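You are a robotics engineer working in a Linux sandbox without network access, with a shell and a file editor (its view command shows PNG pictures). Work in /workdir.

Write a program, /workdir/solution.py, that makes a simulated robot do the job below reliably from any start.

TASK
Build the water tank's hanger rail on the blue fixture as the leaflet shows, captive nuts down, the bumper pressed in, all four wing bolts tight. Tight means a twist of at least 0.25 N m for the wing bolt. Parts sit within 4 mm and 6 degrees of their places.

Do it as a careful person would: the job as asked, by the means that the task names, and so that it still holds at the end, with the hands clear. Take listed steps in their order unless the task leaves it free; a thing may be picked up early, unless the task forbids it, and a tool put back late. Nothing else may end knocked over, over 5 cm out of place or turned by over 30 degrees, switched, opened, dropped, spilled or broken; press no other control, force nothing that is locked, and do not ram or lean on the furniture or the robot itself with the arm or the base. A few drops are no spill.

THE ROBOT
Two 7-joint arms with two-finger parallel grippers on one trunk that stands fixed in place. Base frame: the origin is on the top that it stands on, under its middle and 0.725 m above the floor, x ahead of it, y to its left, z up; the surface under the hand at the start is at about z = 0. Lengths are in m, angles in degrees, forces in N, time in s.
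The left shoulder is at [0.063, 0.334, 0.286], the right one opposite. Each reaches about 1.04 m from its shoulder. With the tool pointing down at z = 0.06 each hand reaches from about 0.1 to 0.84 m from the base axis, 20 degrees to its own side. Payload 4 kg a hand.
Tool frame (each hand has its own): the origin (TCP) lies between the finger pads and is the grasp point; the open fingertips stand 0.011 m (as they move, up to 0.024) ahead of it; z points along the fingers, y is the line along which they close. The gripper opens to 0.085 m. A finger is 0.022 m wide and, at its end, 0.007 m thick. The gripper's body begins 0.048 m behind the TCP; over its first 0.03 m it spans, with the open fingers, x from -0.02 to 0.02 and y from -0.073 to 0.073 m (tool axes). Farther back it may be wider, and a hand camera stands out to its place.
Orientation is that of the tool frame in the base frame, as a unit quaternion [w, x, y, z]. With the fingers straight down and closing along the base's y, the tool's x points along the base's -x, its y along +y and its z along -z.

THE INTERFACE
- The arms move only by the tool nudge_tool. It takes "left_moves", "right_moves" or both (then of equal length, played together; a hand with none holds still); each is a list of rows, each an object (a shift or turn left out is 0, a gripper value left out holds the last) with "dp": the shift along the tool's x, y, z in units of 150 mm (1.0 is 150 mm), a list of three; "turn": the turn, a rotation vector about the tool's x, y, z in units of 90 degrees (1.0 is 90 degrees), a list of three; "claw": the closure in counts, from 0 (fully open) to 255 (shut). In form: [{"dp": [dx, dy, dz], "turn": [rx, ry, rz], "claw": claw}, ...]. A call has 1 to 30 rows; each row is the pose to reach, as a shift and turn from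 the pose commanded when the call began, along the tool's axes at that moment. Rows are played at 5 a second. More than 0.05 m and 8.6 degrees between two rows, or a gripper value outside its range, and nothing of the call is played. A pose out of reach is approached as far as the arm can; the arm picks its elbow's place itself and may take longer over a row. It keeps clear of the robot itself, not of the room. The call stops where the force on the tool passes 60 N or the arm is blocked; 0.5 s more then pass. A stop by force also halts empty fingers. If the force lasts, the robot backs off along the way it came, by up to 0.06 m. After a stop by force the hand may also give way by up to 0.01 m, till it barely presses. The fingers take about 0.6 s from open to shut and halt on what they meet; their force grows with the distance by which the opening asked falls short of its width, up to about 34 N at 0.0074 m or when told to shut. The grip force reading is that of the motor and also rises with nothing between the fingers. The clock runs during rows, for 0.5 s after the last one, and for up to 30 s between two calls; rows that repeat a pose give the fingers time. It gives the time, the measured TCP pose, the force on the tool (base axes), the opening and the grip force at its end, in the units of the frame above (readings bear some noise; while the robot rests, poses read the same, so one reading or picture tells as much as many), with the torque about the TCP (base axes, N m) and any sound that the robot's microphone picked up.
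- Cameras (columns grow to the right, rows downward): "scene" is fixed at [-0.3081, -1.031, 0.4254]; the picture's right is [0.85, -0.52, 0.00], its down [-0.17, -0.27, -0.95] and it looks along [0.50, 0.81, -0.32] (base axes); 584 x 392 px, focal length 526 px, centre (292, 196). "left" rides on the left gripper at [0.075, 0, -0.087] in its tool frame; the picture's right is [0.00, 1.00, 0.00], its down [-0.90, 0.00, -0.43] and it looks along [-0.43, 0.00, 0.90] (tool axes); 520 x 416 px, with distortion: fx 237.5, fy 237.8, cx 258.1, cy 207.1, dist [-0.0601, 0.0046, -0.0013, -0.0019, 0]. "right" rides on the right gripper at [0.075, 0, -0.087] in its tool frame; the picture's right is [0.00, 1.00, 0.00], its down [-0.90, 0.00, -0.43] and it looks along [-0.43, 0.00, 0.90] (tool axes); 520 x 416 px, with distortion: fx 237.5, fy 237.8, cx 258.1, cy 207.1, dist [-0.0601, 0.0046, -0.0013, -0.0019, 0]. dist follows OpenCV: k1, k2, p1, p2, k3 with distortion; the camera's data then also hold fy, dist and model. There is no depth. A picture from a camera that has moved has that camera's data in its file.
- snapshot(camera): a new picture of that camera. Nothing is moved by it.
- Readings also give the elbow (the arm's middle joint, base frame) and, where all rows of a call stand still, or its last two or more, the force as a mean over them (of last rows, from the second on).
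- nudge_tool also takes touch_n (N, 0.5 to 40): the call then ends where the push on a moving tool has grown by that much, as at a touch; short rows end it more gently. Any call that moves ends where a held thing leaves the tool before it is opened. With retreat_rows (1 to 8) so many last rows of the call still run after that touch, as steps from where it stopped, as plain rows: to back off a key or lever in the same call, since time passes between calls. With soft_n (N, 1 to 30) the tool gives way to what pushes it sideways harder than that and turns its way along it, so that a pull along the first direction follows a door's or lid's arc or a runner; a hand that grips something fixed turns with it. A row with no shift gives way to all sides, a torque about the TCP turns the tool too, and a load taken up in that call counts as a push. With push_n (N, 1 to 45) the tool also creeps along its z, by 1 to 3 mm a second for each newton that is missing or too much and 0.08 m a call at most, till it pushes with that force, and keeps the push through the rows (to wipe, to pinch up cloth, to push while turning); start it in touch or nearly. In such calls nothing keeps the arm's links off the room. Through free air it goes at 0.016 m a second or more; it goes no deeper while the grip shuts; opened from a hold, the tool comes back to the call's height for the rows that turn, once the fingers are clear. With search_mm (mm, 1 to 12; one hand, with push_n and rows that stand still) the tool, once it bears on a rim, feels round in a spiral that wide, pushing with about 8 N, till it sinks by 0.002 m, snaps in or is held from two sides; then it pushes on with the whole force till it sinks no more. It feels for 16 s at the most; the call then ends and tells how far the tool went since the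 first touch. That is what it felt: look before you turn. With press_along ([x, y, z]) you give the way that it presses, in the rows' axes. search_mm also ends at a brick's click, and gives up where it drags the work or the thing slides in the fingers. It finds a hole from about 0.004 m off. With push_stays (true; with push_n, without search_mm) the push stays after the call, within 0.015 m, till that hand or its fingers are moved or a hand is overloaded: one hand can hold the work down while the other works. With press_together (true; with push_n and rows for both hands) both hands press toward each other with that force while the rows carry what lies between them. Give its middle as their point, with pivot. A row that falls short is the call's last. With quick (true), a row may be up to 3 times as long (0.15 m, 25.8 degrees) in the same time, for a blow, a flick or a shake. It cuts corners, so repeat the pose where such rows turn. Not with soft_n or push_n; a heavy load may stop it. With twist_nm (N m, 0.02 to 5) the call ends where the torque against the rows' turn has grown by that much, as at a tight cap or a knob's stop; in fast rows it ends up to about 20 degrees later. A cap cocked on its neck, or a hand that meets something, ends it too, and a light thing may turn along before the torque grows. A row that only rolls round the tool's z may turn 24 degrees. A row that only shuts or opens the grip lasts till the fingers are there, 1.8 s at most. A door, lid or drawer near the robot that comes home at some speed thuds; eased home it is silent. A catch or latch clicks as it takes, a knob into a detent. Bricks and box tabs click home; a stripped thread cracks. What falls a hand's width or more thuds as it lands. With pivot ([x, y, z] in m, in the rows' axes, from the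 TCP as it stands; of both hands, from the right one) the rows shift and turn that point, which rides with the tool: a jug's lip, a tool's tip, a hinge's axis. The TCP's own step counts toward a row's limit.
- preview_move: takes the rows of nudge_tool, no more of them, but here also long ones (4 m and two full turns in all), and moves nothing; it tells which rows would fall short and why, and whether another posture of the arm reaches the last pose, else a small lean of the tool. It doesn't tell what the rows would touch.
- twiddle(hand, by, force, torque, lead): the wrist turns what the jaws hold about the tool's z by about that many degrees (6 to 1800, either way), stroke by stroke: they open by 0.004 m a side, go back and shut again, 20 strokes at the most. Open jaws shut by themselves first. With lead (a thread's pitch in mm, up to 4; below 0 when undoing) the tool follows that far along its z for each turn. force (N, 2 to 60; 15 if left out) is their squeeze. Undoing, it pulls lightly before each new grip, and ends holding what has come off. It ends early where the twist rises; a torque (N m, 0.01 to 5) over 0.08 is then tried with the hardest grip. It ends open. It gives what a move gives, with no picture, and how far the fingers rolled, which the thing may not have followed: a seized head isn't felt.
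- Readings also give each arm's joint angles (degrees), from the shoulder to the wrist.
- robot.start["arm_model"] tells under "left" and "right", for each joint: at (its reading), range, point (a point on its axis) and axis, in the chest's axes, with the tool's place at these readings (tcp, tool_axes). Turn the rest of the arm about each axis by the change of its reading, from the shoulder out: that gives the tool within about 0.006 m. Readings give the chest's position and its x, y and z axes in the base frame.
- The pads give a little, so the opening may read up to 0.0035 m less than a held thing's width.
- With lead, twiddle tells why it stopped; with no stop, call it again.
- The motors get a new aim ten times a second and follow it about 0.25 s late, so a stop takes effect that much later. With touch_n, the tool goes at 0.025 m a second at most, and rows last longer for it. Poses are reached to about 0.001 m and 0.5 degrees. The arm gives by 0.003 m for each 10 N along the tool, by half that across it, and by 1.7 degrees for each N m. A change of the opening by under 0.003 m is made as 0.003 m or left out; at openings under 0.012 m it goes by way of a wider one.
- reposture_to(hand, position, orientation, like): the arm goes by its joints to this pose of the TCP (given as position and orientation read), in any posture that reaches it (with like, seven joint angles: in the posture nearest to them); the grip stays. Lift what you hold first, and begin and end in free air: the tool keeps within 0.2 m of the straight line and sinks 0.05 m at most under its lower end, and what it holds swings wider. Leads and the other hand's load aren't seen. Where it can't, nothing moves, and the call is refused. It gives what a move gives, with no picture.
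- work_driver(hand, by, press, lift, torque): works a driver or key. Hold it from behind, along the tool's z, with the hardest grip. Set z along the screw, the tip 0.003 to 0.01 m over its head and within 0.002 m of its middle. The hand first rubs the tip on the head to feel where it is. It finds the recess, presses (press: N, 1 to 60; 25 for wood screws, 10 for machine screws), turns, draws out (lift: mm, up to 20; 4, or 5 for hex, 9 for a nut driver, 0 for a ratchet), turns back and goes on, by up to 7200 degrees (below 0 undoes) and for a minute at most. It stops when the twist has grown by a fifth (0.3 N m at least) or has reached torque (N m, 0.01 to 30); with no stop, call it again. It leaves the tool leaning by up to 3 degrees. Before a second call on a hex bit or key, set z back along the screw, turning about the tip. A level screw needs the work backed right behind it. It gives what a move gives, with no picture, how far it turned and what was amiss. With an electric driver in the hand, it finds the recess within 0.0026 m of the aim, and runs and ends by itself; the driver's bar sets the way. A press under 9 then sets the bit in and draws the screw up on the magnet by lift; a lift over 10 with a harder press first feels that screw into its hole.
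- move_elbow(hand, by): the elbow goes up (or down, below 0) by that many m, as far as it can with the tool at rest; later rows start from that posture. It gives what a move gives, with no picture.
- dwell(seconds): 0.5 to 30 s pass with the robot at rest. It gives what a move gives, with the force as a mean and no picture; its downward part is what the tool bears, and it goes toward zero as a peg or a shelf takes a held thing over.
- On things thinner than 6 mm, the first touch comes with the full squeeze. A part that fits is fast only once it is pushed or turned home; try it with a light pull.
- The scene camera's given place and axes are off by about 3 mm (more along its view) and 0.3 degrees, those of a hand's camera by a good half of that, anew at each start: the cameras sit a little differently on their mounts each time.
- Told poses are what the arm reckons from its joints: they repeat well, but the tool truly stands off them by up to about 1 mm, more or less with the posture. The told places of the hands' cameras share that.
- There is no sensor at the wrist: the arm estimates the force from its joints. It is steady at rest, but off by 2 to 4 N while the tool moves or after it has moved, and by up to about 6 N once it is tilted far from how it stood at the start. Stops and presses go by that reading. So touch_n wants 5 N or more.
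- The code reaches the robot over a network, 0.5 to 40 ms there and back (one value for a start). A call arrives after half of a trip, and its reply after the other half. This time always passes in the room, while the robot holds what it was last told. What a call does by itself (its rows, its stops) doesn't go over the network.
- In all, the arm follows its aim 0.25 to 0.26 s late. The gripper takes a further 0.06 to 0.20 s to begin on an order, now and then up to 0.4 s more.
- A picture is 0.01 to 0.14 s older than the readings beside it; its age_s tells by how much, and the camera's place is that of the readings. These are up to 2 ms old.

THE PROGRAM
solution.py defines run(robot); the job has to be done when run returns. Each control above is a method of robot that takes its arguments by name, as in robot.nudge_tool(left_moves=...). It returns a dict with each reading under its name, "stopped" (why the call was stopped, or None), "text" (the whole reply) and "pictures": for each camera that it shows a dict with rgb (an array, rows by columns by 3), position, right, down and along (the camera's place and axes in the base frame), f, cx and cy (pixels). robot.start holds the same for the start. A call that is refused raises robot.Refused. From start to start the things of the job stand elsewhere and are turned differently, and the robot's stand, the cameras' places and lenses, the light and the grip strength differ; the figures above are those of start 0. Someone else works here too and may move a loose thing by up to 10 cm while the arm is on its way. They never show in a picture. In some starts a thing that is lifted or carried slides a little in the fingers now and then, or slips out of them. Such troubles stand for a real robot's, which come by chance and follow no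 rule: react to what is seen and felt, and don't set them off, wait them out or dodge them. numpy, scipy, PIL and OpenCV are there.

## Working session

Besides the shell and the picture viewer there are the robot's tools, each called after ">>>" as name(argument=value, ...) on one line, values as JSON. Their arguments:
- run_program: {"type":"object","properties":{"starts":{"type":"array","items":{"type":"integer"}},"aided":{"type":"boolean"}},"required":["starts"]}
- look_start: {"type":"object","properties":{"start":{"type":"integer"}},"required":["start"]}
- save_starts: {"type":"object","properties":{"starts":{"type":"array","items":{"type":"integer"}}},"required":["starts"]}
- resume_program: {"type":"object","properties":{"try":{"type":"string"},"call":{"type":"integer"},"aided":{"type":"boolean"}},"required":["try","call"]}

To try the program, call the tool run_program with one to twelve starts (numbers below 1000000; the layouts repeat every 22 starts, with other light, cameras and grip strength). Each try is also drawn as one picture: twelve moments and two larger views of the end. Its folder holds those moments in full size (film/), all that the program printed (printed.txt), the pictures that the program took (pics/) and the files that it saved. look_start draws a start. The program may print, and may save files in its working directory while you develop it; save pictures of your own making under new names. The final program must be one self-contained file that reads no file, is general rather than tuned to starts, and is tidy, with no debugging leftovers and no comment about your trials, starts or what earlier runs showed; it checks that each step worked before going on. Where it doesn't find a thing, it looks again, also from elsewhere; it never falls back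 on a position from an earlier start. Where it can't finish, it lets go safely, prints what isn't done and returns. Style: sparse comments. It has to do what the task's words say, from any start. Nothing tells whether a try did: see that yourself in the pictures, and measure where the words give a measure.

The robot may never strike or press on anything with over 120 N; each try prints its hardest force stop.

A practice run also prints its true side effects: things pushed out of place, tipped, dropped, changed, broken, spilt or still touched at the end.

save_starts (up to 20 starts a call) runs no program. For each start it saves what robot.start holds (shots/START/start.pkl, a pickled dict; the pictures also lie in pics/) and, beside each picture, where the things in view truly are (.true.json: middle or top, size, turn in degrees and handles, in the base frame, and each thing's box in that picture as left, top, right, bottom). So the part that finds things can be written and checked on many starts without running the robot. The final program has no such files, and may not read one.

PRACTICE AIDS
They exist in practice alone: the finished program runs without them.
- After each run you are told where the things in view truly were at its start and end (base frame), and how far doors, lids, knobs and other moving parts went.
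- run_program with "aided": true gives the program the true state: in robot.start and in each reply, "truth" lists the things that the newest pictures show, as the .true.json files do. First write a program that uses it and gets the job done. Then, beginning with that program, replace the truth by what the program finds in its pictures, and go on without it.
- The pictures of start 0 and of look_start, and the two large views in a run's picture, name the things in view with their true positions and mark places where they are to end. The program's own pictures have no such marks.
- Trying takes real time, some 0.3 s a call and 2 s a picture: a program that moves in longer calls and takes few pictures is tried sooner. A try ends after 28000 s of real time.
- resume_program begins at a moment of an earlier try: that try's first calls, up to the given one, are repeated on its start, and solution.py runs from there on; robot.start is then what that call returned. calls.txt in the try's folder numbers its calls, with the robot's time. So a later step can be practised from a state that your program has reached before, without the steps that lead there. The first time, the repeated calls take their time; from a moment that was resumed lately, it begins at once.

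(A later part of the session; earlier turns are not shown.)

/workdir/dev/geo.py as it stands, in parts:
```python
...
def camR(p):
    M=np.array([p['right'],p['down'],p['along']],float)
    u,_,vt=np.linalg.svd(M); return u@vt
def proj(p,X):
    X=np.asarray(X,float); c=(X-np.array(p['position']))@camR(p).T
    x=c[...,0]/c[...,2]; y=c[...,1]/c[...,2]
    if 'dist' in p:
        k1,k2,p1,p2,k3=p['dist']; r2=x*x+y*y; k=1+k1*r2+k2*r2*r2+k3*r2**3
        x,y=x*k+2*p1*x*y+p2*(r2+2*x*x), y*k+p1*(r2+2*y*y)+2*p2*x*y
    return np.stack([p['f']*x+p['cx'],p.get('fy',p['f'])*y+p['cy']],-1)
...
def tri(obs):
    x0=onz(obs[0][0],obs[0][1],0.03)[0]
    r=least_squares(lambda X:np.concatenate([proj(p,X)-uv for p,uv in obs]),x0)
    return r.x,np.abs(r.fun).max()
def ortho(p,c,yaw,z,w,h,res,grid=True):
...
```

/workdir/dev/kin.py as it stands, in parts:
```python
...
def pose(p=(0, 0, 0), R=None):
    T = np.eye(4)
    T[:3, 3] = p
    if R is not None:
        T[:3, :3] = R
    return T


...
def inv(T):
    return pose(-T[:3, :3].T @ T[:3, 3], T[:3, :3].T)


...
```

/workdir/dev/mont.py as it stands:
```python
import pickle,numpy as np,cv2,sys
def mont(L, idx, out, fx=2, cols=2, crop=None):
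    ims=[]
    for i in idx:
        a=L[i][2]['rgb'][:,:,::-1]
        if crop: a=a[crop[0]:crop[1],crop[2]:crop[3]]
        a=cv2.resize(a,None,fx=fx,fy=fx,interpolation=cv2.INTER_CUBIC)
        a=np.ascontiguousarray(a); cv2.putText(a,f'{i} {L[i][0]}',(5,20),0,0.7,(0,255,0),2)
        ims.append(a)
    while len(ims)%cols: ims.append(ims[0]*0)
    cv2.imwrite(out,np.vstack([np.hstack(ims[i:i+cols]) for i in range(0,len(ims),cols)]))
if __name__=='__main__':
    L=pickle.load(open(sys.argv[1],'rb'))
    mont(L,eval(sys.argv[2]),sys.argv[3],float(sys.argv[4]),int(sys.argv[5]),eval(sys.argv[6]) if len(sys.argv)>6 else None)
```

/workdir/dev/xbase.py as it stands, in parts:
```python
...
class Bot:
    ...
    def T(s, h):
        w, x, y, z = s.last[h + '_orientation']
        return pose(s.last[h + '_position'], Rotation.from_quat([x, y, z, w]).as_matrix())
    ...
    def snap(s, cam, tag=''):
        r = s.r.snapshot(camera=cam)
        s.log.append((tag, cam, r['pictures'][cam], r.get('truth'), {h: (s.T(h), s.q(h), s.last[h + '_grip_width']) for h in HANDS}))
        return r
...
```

View /tmp/a.png

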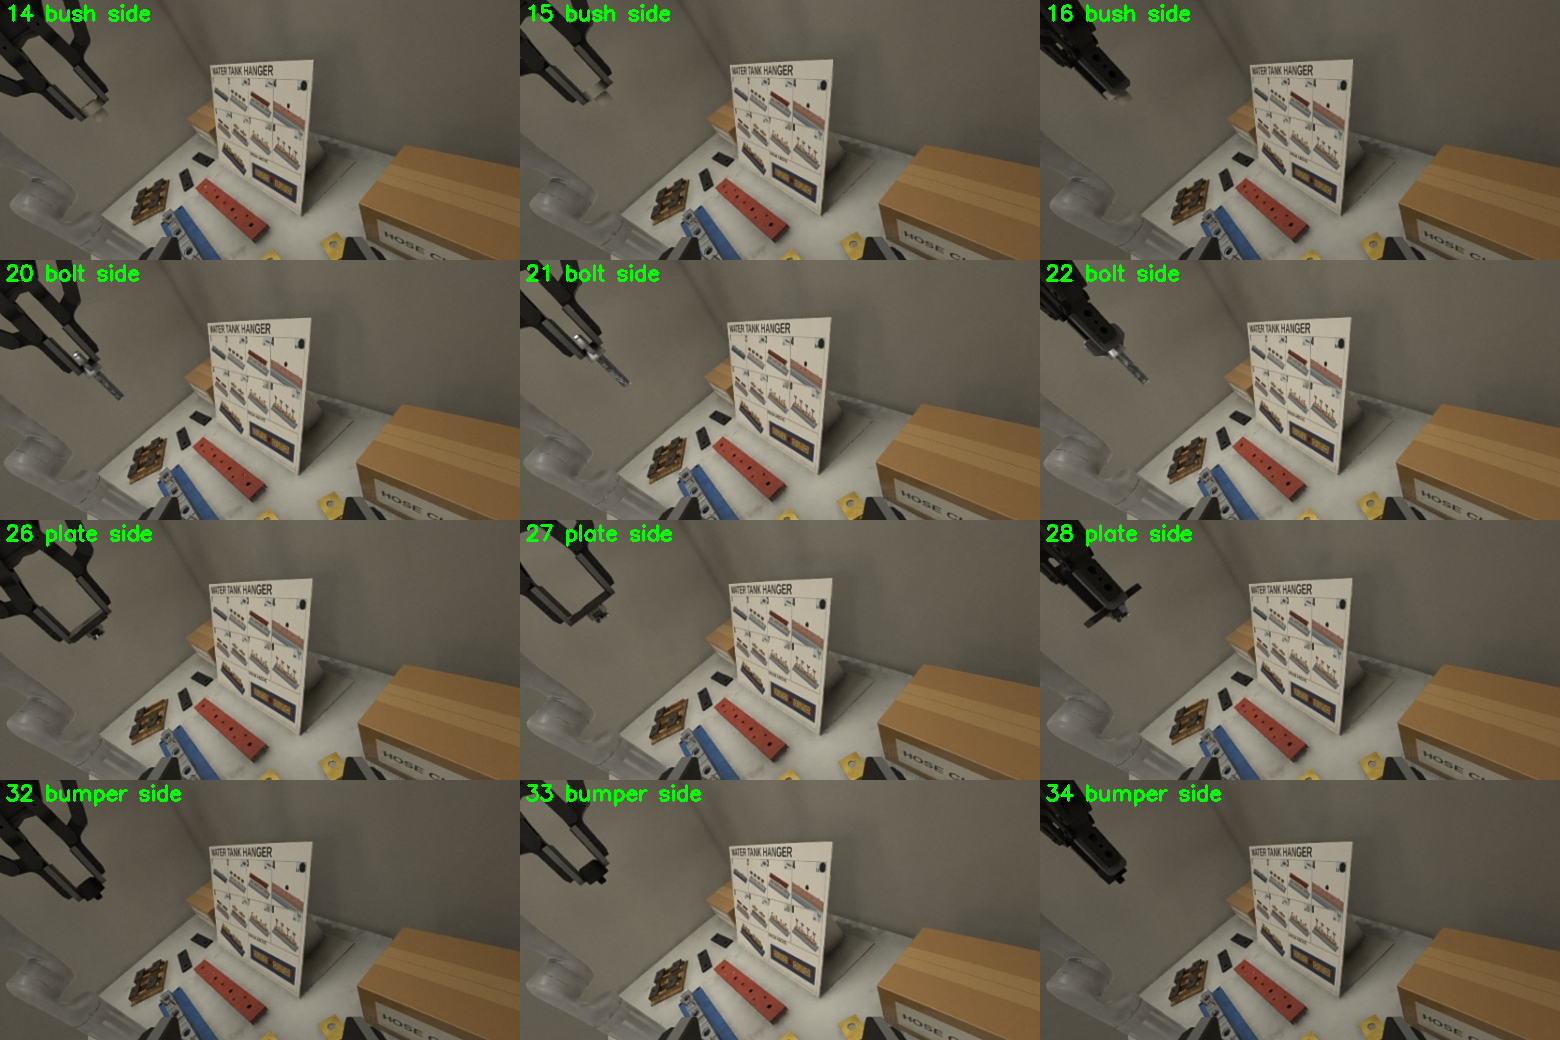

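View /tmp/b.png

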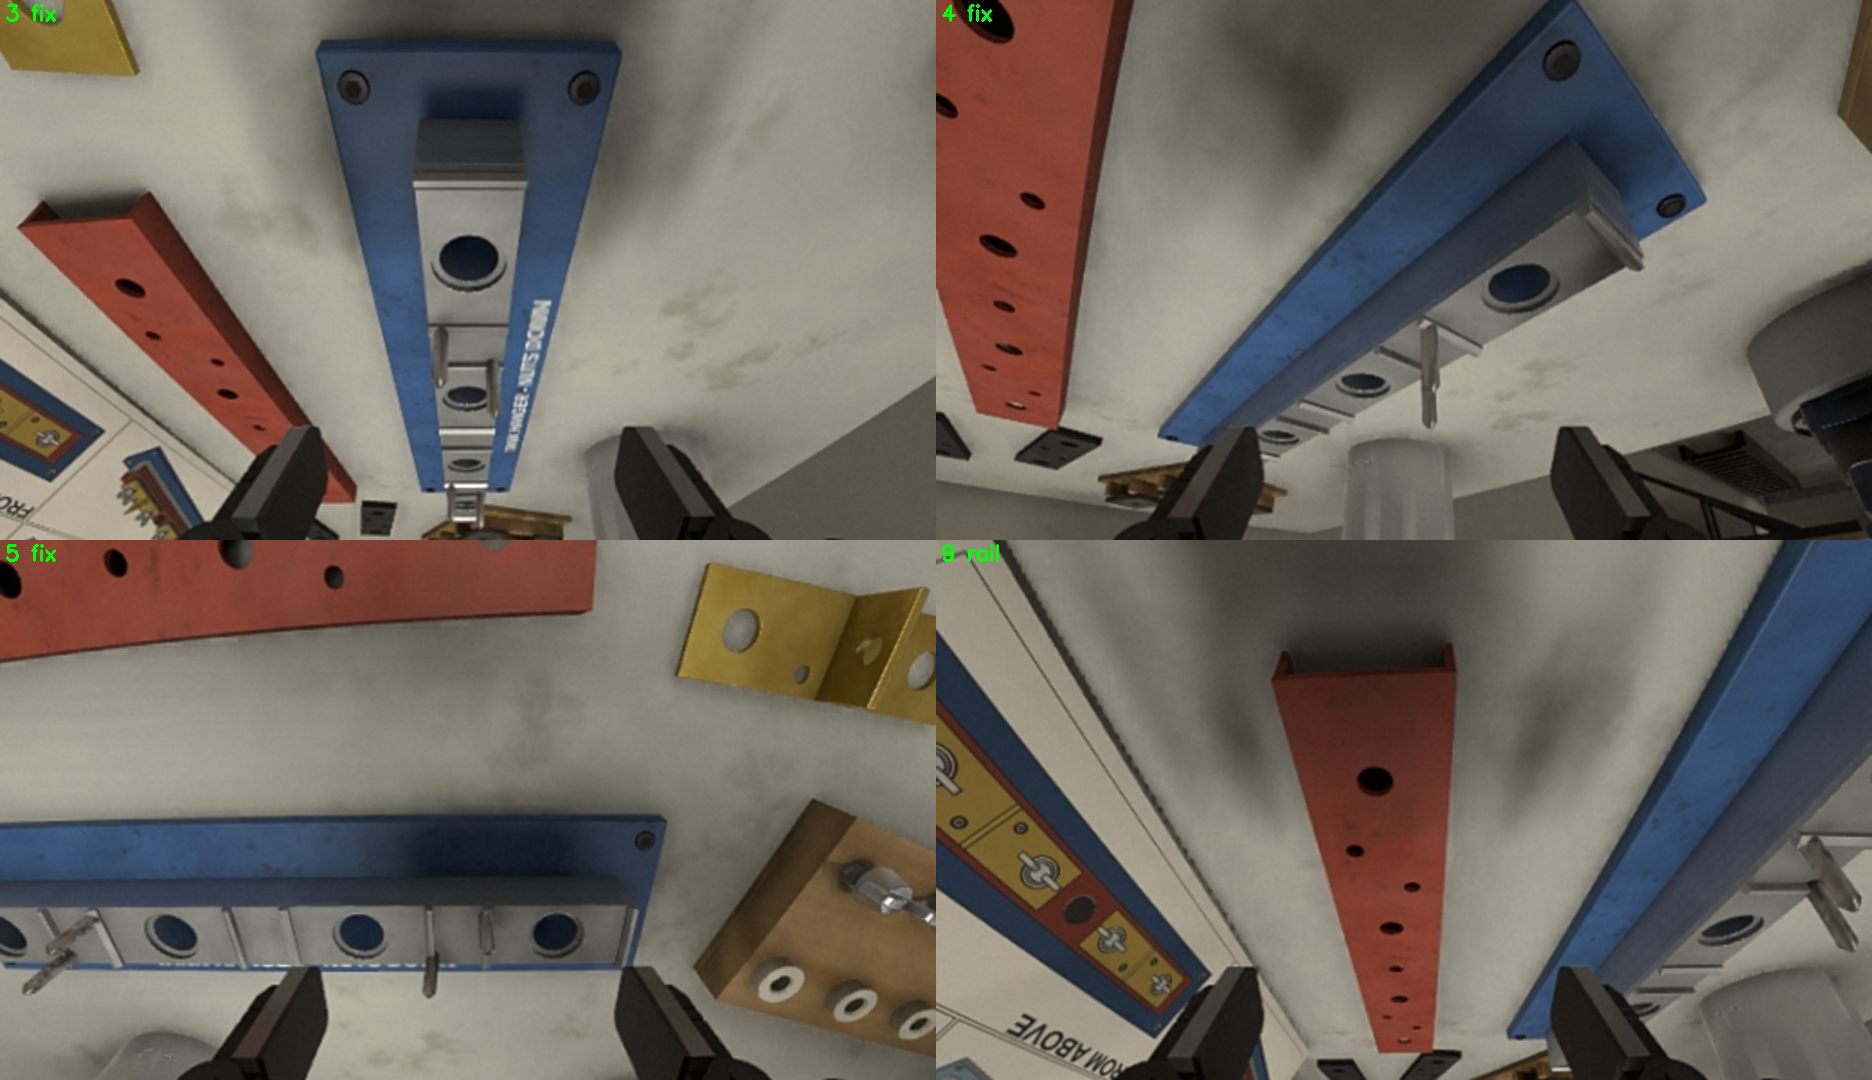

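```bash
cd /workdir; cat > /tmp/m.py <<'E'
import sys; sys.path.insert(0,'dev')
from geo import *
from kin import *
L=pickle.load(open('runs/007_start1/log.pkl','rb'))
ims=[]
for i in (14,16,20,22,26,28,32,34):
    p=L[i][2]; T=L[i][4]['left'][0]
    v_=T[:3,3]-p['position']; side=np.cross(v_,T[:3,2]); side/=np.linalg.norm(side)
    res=0.0002; u=np.arange(-0.035,0.035,res); v=np.arange(-0.005,0.08,res)
    X=T[:3,3]+u[None,:,None]*side+v[:,None,None]*T[:3,2]
    uv=proj(p,X).astype(np.float32)
    im=cv2.remap(p['rgb'][:,:,::-1],uv[...,0],uv[...,1],cv2.INTER_CUBIC)
    im=(255*np.clip(im/160.,0,1)**0.7).astype(np.uint8)
    for a in range(-3,4):
        x=int((a*0.01+0.035)/res); cv2.putText(im,str(a*10),(x-10,12),0,0.35,(0,255,0),1)
        for c in range(0,8):
            y=int((c*0.01+0.005)/res); cv2.circle(im,(x,y),1,(0,255,0),-1)
            if a==-3: cv2.putText(im,str(c*10),(0,y),0,0.35,(0,255,255),1)
    ims.append(im)
cv2.imwrite('/tmp/a.png',np.vstack([np.hstack(ims[:4]),np.hstack(ims[4:])]))
P=[l[2] for l in L]
def px(i,x,y): return (P[i],np.array([((x%936)+0.5)/1.8-0.5,((y%540)+0.5)/1.8-0.5]))
print('pin tip',tri([px(3,439,388),px(5,489,957),px(9,1857,908)]),tri([px(3,494,419),px(5,430,997),px(9,1855,949)]))
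print('screw',tri([px(3,353,88),px(4,1561,60),px(5,645,840)]),tri([px(3,584,88),px(4,1671,205)]))
print('base top corner',tri([px(3,317,54),px(5,666,820)]),tri([px(3,621,54),px(4,1705,203)]))
print('pocket',tri([px(3,469,262),px(4,1520,288),px(5,556,935)]))
print('bar foot',tri([px(3,419,120),px(4,1570,137),px(5,620,878)]))
print('bar top',tri([px(3,414,180),px(4,1588,202),px(5,637,906)]))
E
python3 /tmp/m.py; python3 dev/mont.py runs/007_start1/log.pkl "[11,13,17,19,23,25,29,31]" /tmp/b.png 2 4 "(140,340,150,370)"
```

```text
pin tip (array([0.22022287, 0.11037557, 0.06472121]), np.float64(1.3556199397679904)) (array([0.19872487, 0.13404795, 0.06467444]), np.float64(2.1762504515185697))
screw (array([0.24472305, 0.0332391 , 0.00683547]), np.float64(3.0763418299155205)) (array([0.17377704, 0.03329695, 0.00646804]), np.float64(0.6786417376494569))
base top corner (array([0.25429406, 0.02488921, 0.00419111]), np.float64(2.68979402255394)) (array([0.16445063, 0.02436032, 0.00545062]), np.float64(0.24352926868938596))
pocket (array([0.20939465, 0.07776354, 0.03471639]), np.float64(2.233882513635791))
bar foot (array([0.22527869, 0.0427364 , 0.00825757]), np.float64(2.6965474244441623))
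bar top (array([0.22556988, 0.04457852, 0.03732567]), np.float64(3.0992057241037116))
```

View /tmp/a.png

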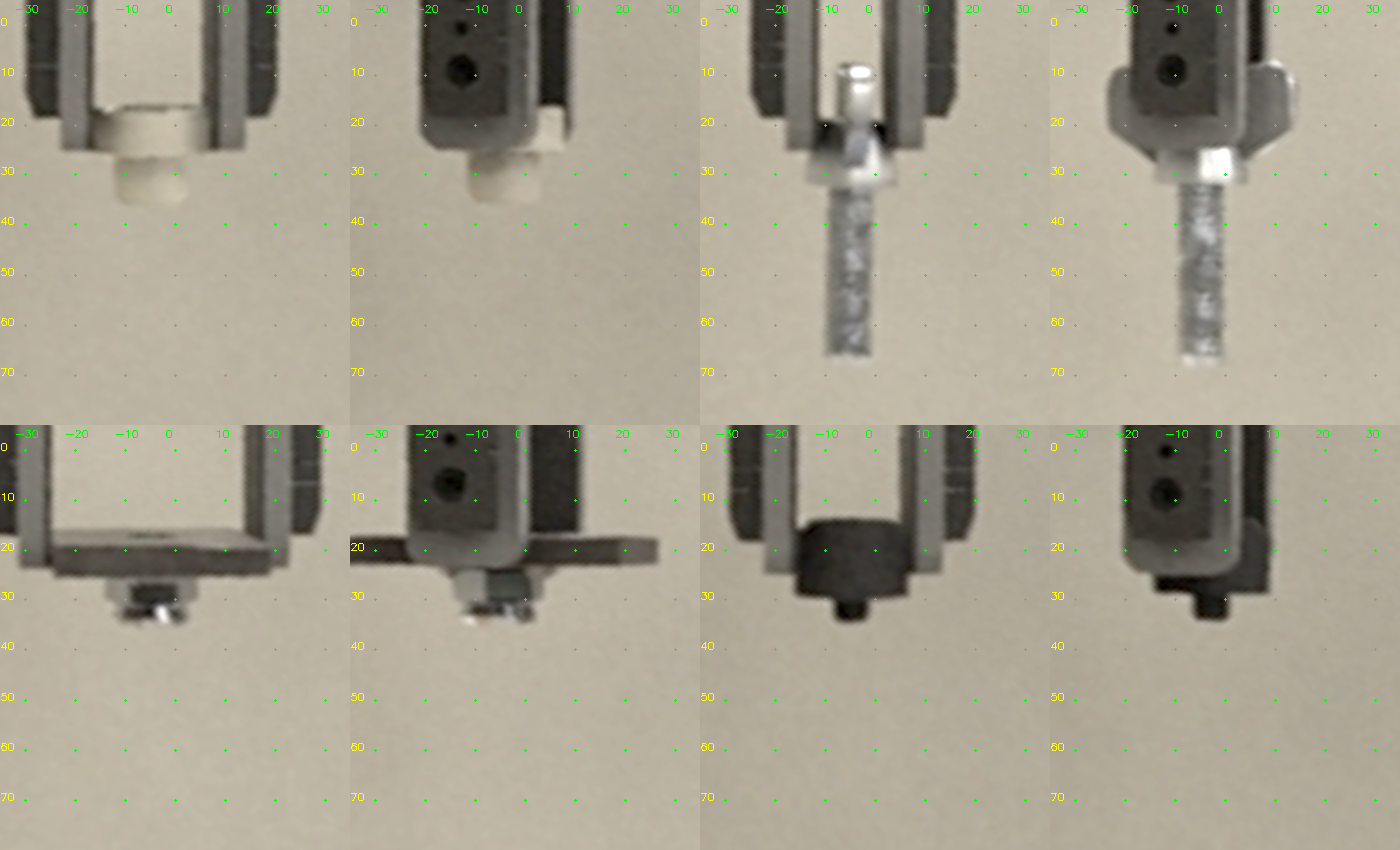

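View /tmp/b.png

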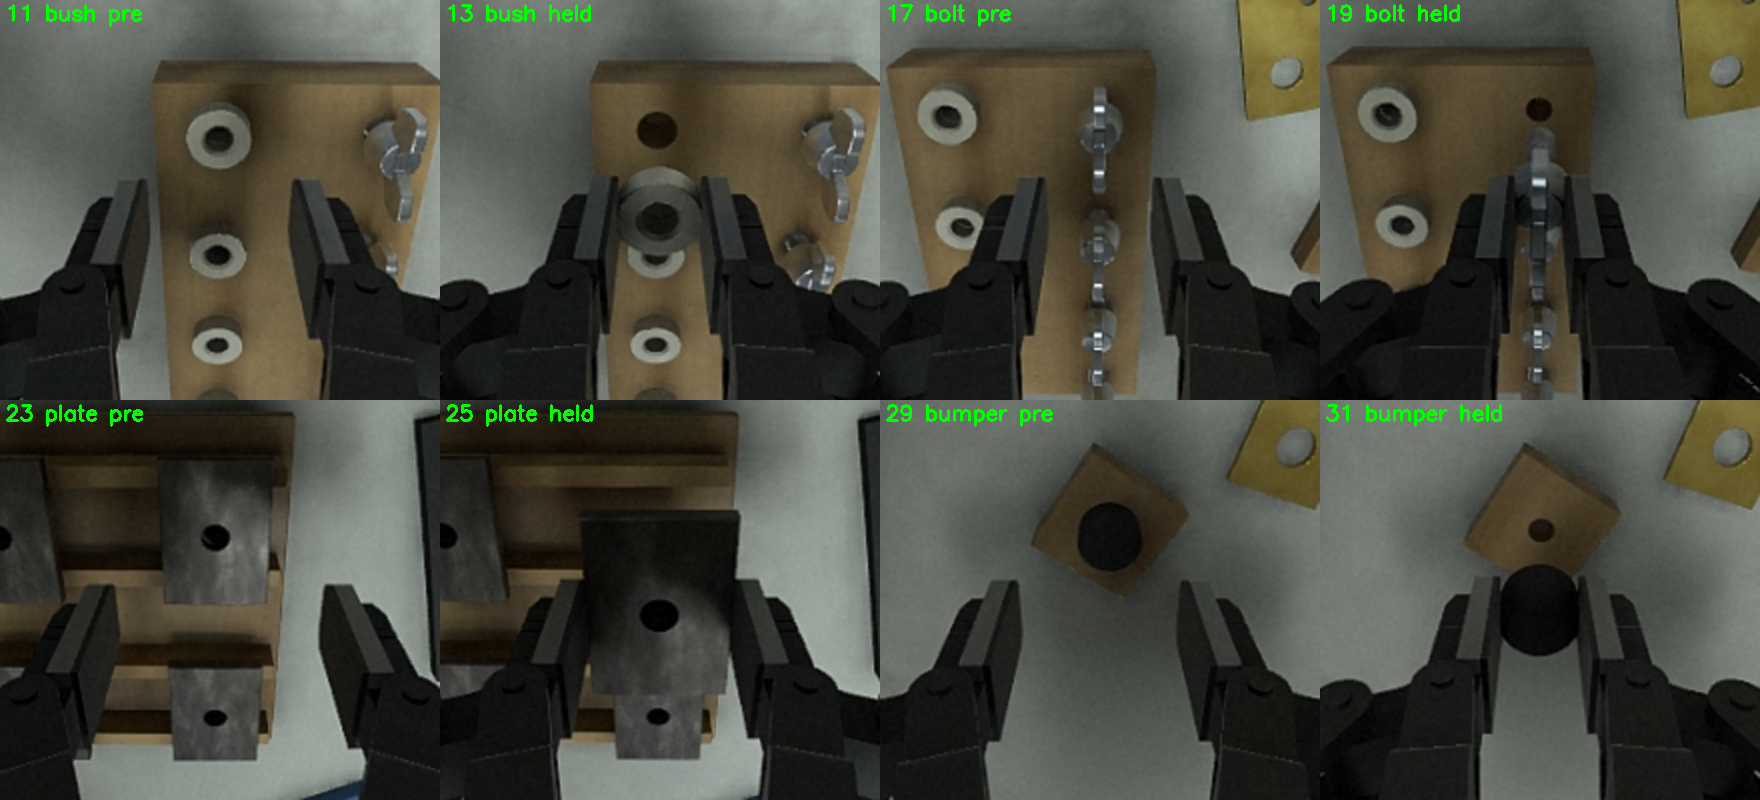

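```bash
cd /workdir; cat > /tmp/m.py <<'E'
import sys; sys.path.insert(0,'dev')
from geo import *
L=pickle.load(open('runs/007_start1/log.pkl','rb')); P=[l[2] for l in L]
L5=pickle.load(open('runs/005_start1/log.pkl','rb')); Q=[l[2] for l in L5]
res=0.0002
a=ortho(P[7],(0.2085,0.215),90,0.036,0.39,0.05,res)
b=ortho(P[1],(0.2085,0.215),90,0.036,0.39,0.05,res)
c=ortho(P[7],(0.2085,0.215),90,0.006,0.39,0.10,res)
d=ortho(Q[13],(0.355,0.246),92,0.018,0.39,0.06,res)
e=np.hstack([ortho(Q[4],(0.321,0.529),78,0.008,0.195,0.05,res),ortho(Q[15],(0.328,-0.036),83,0.004,0.195,0.05,res)])[:,:a.shape[1]]
cv2.imwrite('/tmp/a.png',np.vstack([a,b,c,d,e]))
E
python3 /tmp/m.py
```

```text
(no output)
```

View /tmp/a.png

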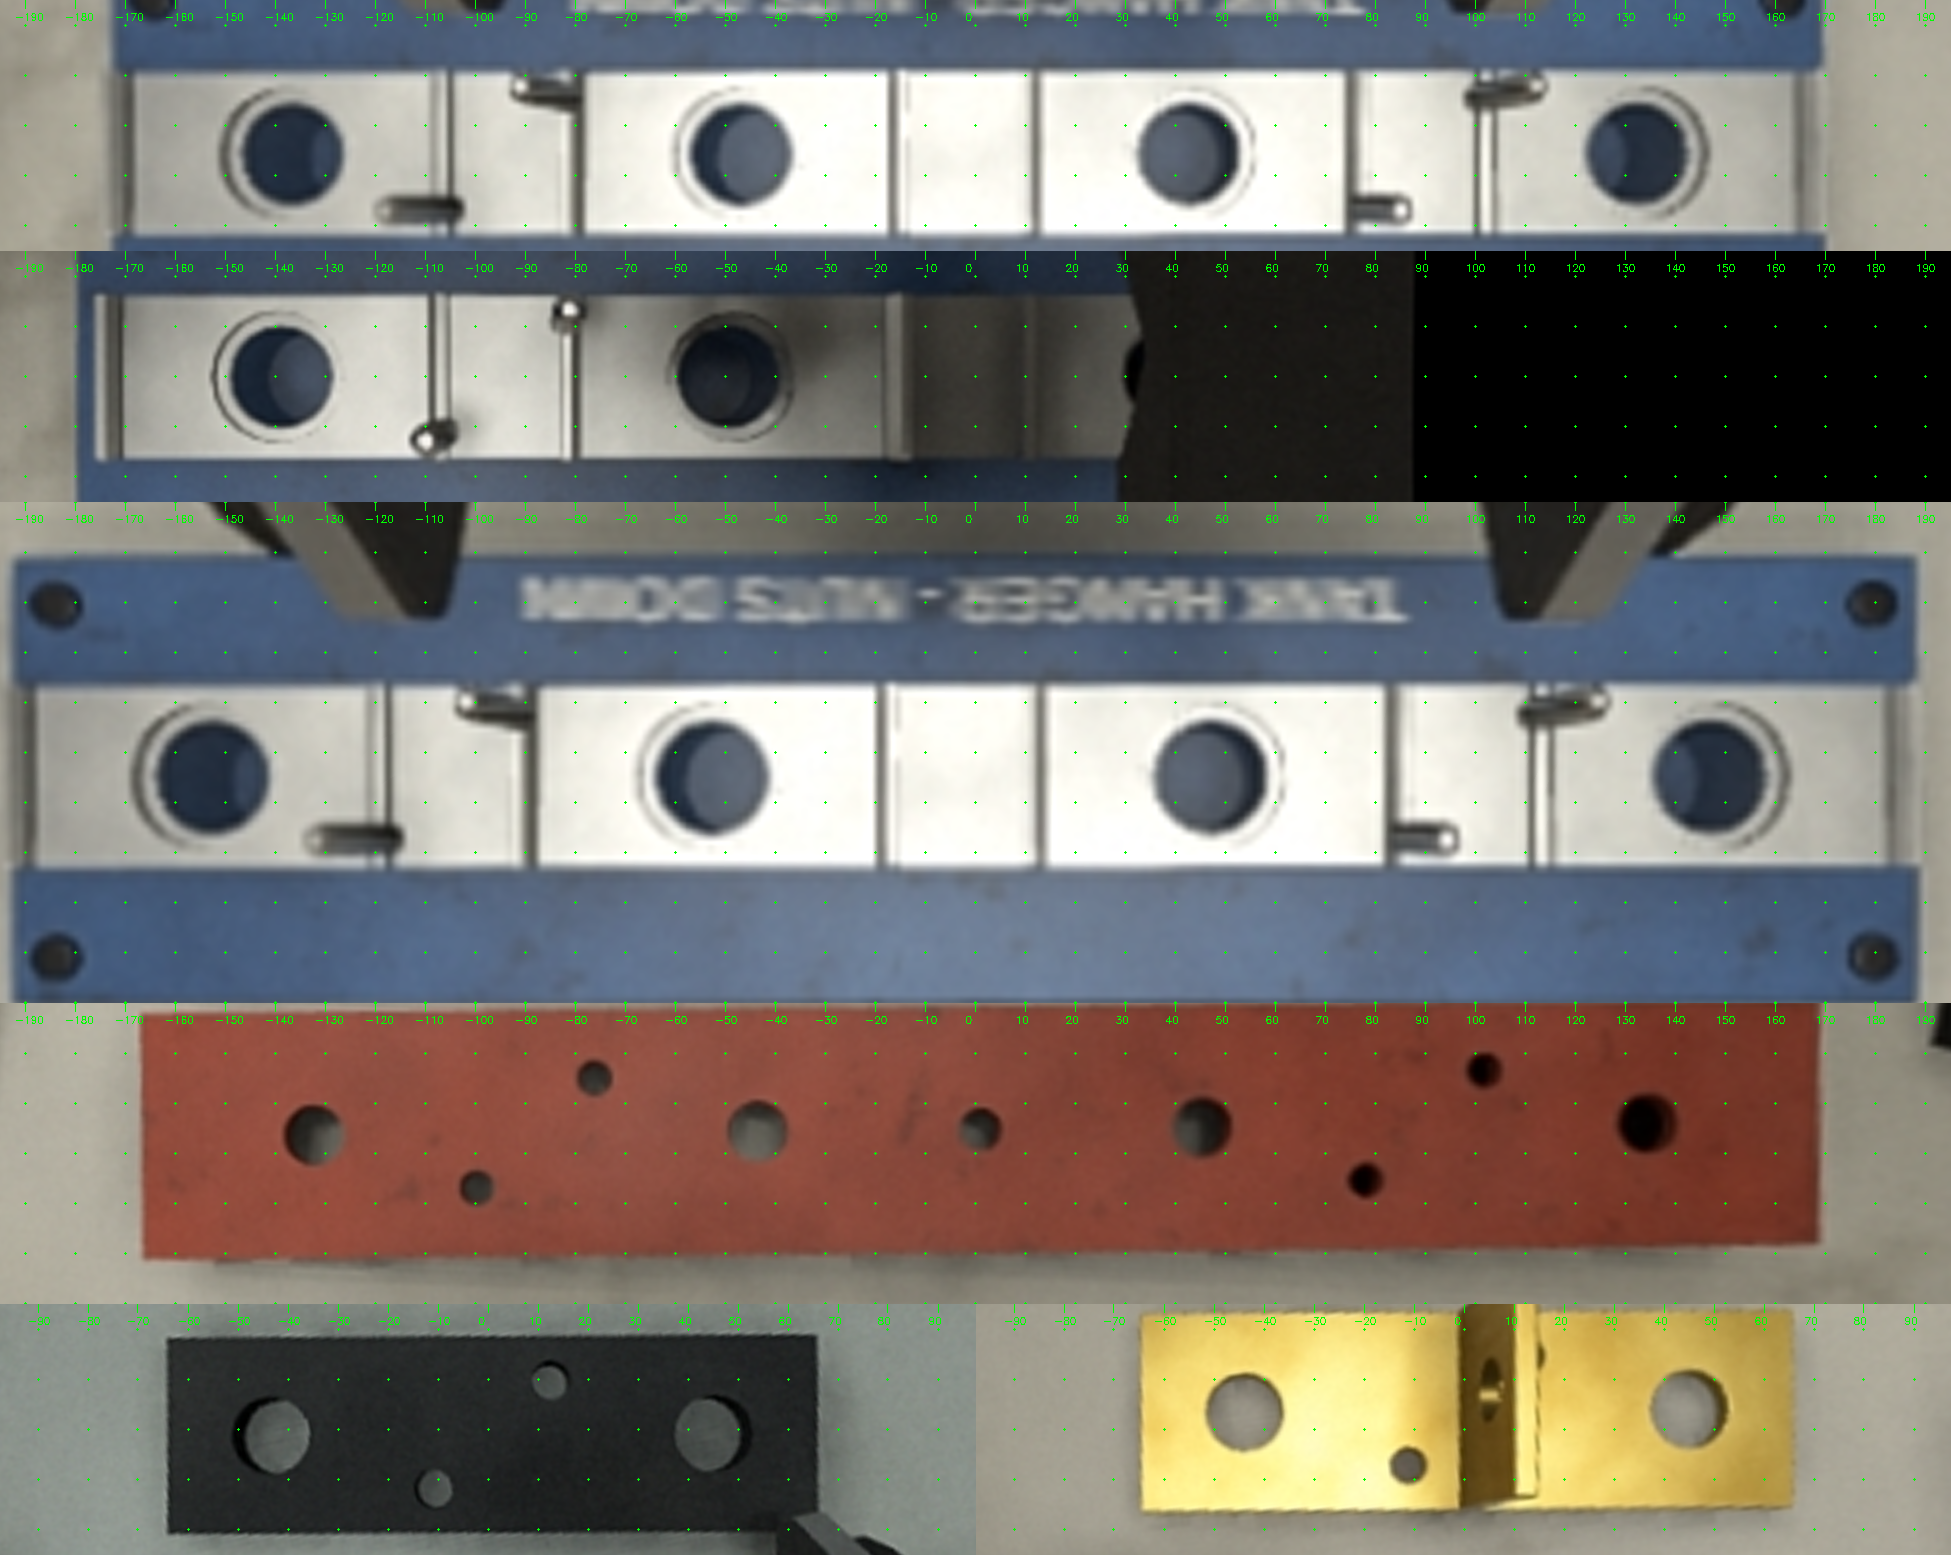

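```bash
cd /workdir; cat > /tmp/m.py <<'E'
import sys; sys.path.insert(0,'dev')
from geo import *
from kin import *
np.set_printoptions(precision=5,suppress=True)
M=[]
for l in pickle.load(open('runs/007_start1/log.pkl','rb')):
    p=l[2]; M.append(inv(l[4][l[1]][0])@pose(p['position'],camR(p).T))
M=np.array(M); print(M.mean(0),M.std(0)[:3].max(), np.degrees(np.arctan2(-M.mean(0)[0,2],M.mean(0)[2,2])))
ims=[]
for s in (3,13,19,18,21,7):
    p=pickle.load(open(f'shots/{s}/start.pkl','rb'))['pictures']['scene']
    im=ortho(p,(0.3,0),-90,0,2.4,1.4,0.004,False)
    for y in range(-12,13,2):
        cv2.putText(im,str(y),(int((1.2-y/10)/0.004)-5,10),0,0.35,(0,255,0),1)
        for x in range(-4,11,2):
            cv2.circle(im,(int((1.2-y/10)/0.004),int((1.0-x/10)/0.004)),1,(0,255,0),-1)
            if y==12: cv2.putText(im,str(x),(0,int((1.0-x/10)/0.004)),0,0.35,(0,255,255),1)
    ims.append(im)
cv2.imwrite('/tmp/a.png',np.vstack([np.hstack(ims[:3]),np.hstack(ims[3:])]))
E
python3 /tmp/m.py
```

```text
[[-0.00124 -0.9027  -0.43027  0.07558]
 [ 1.      -0.0012  -0.00036  0.0001 ]
 [-0.00019 -0.43027  0.9027  -0.08734]
 [ 0.       0.       0.       1.     ]] 0.001138067837697031 25.48465004457673
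```

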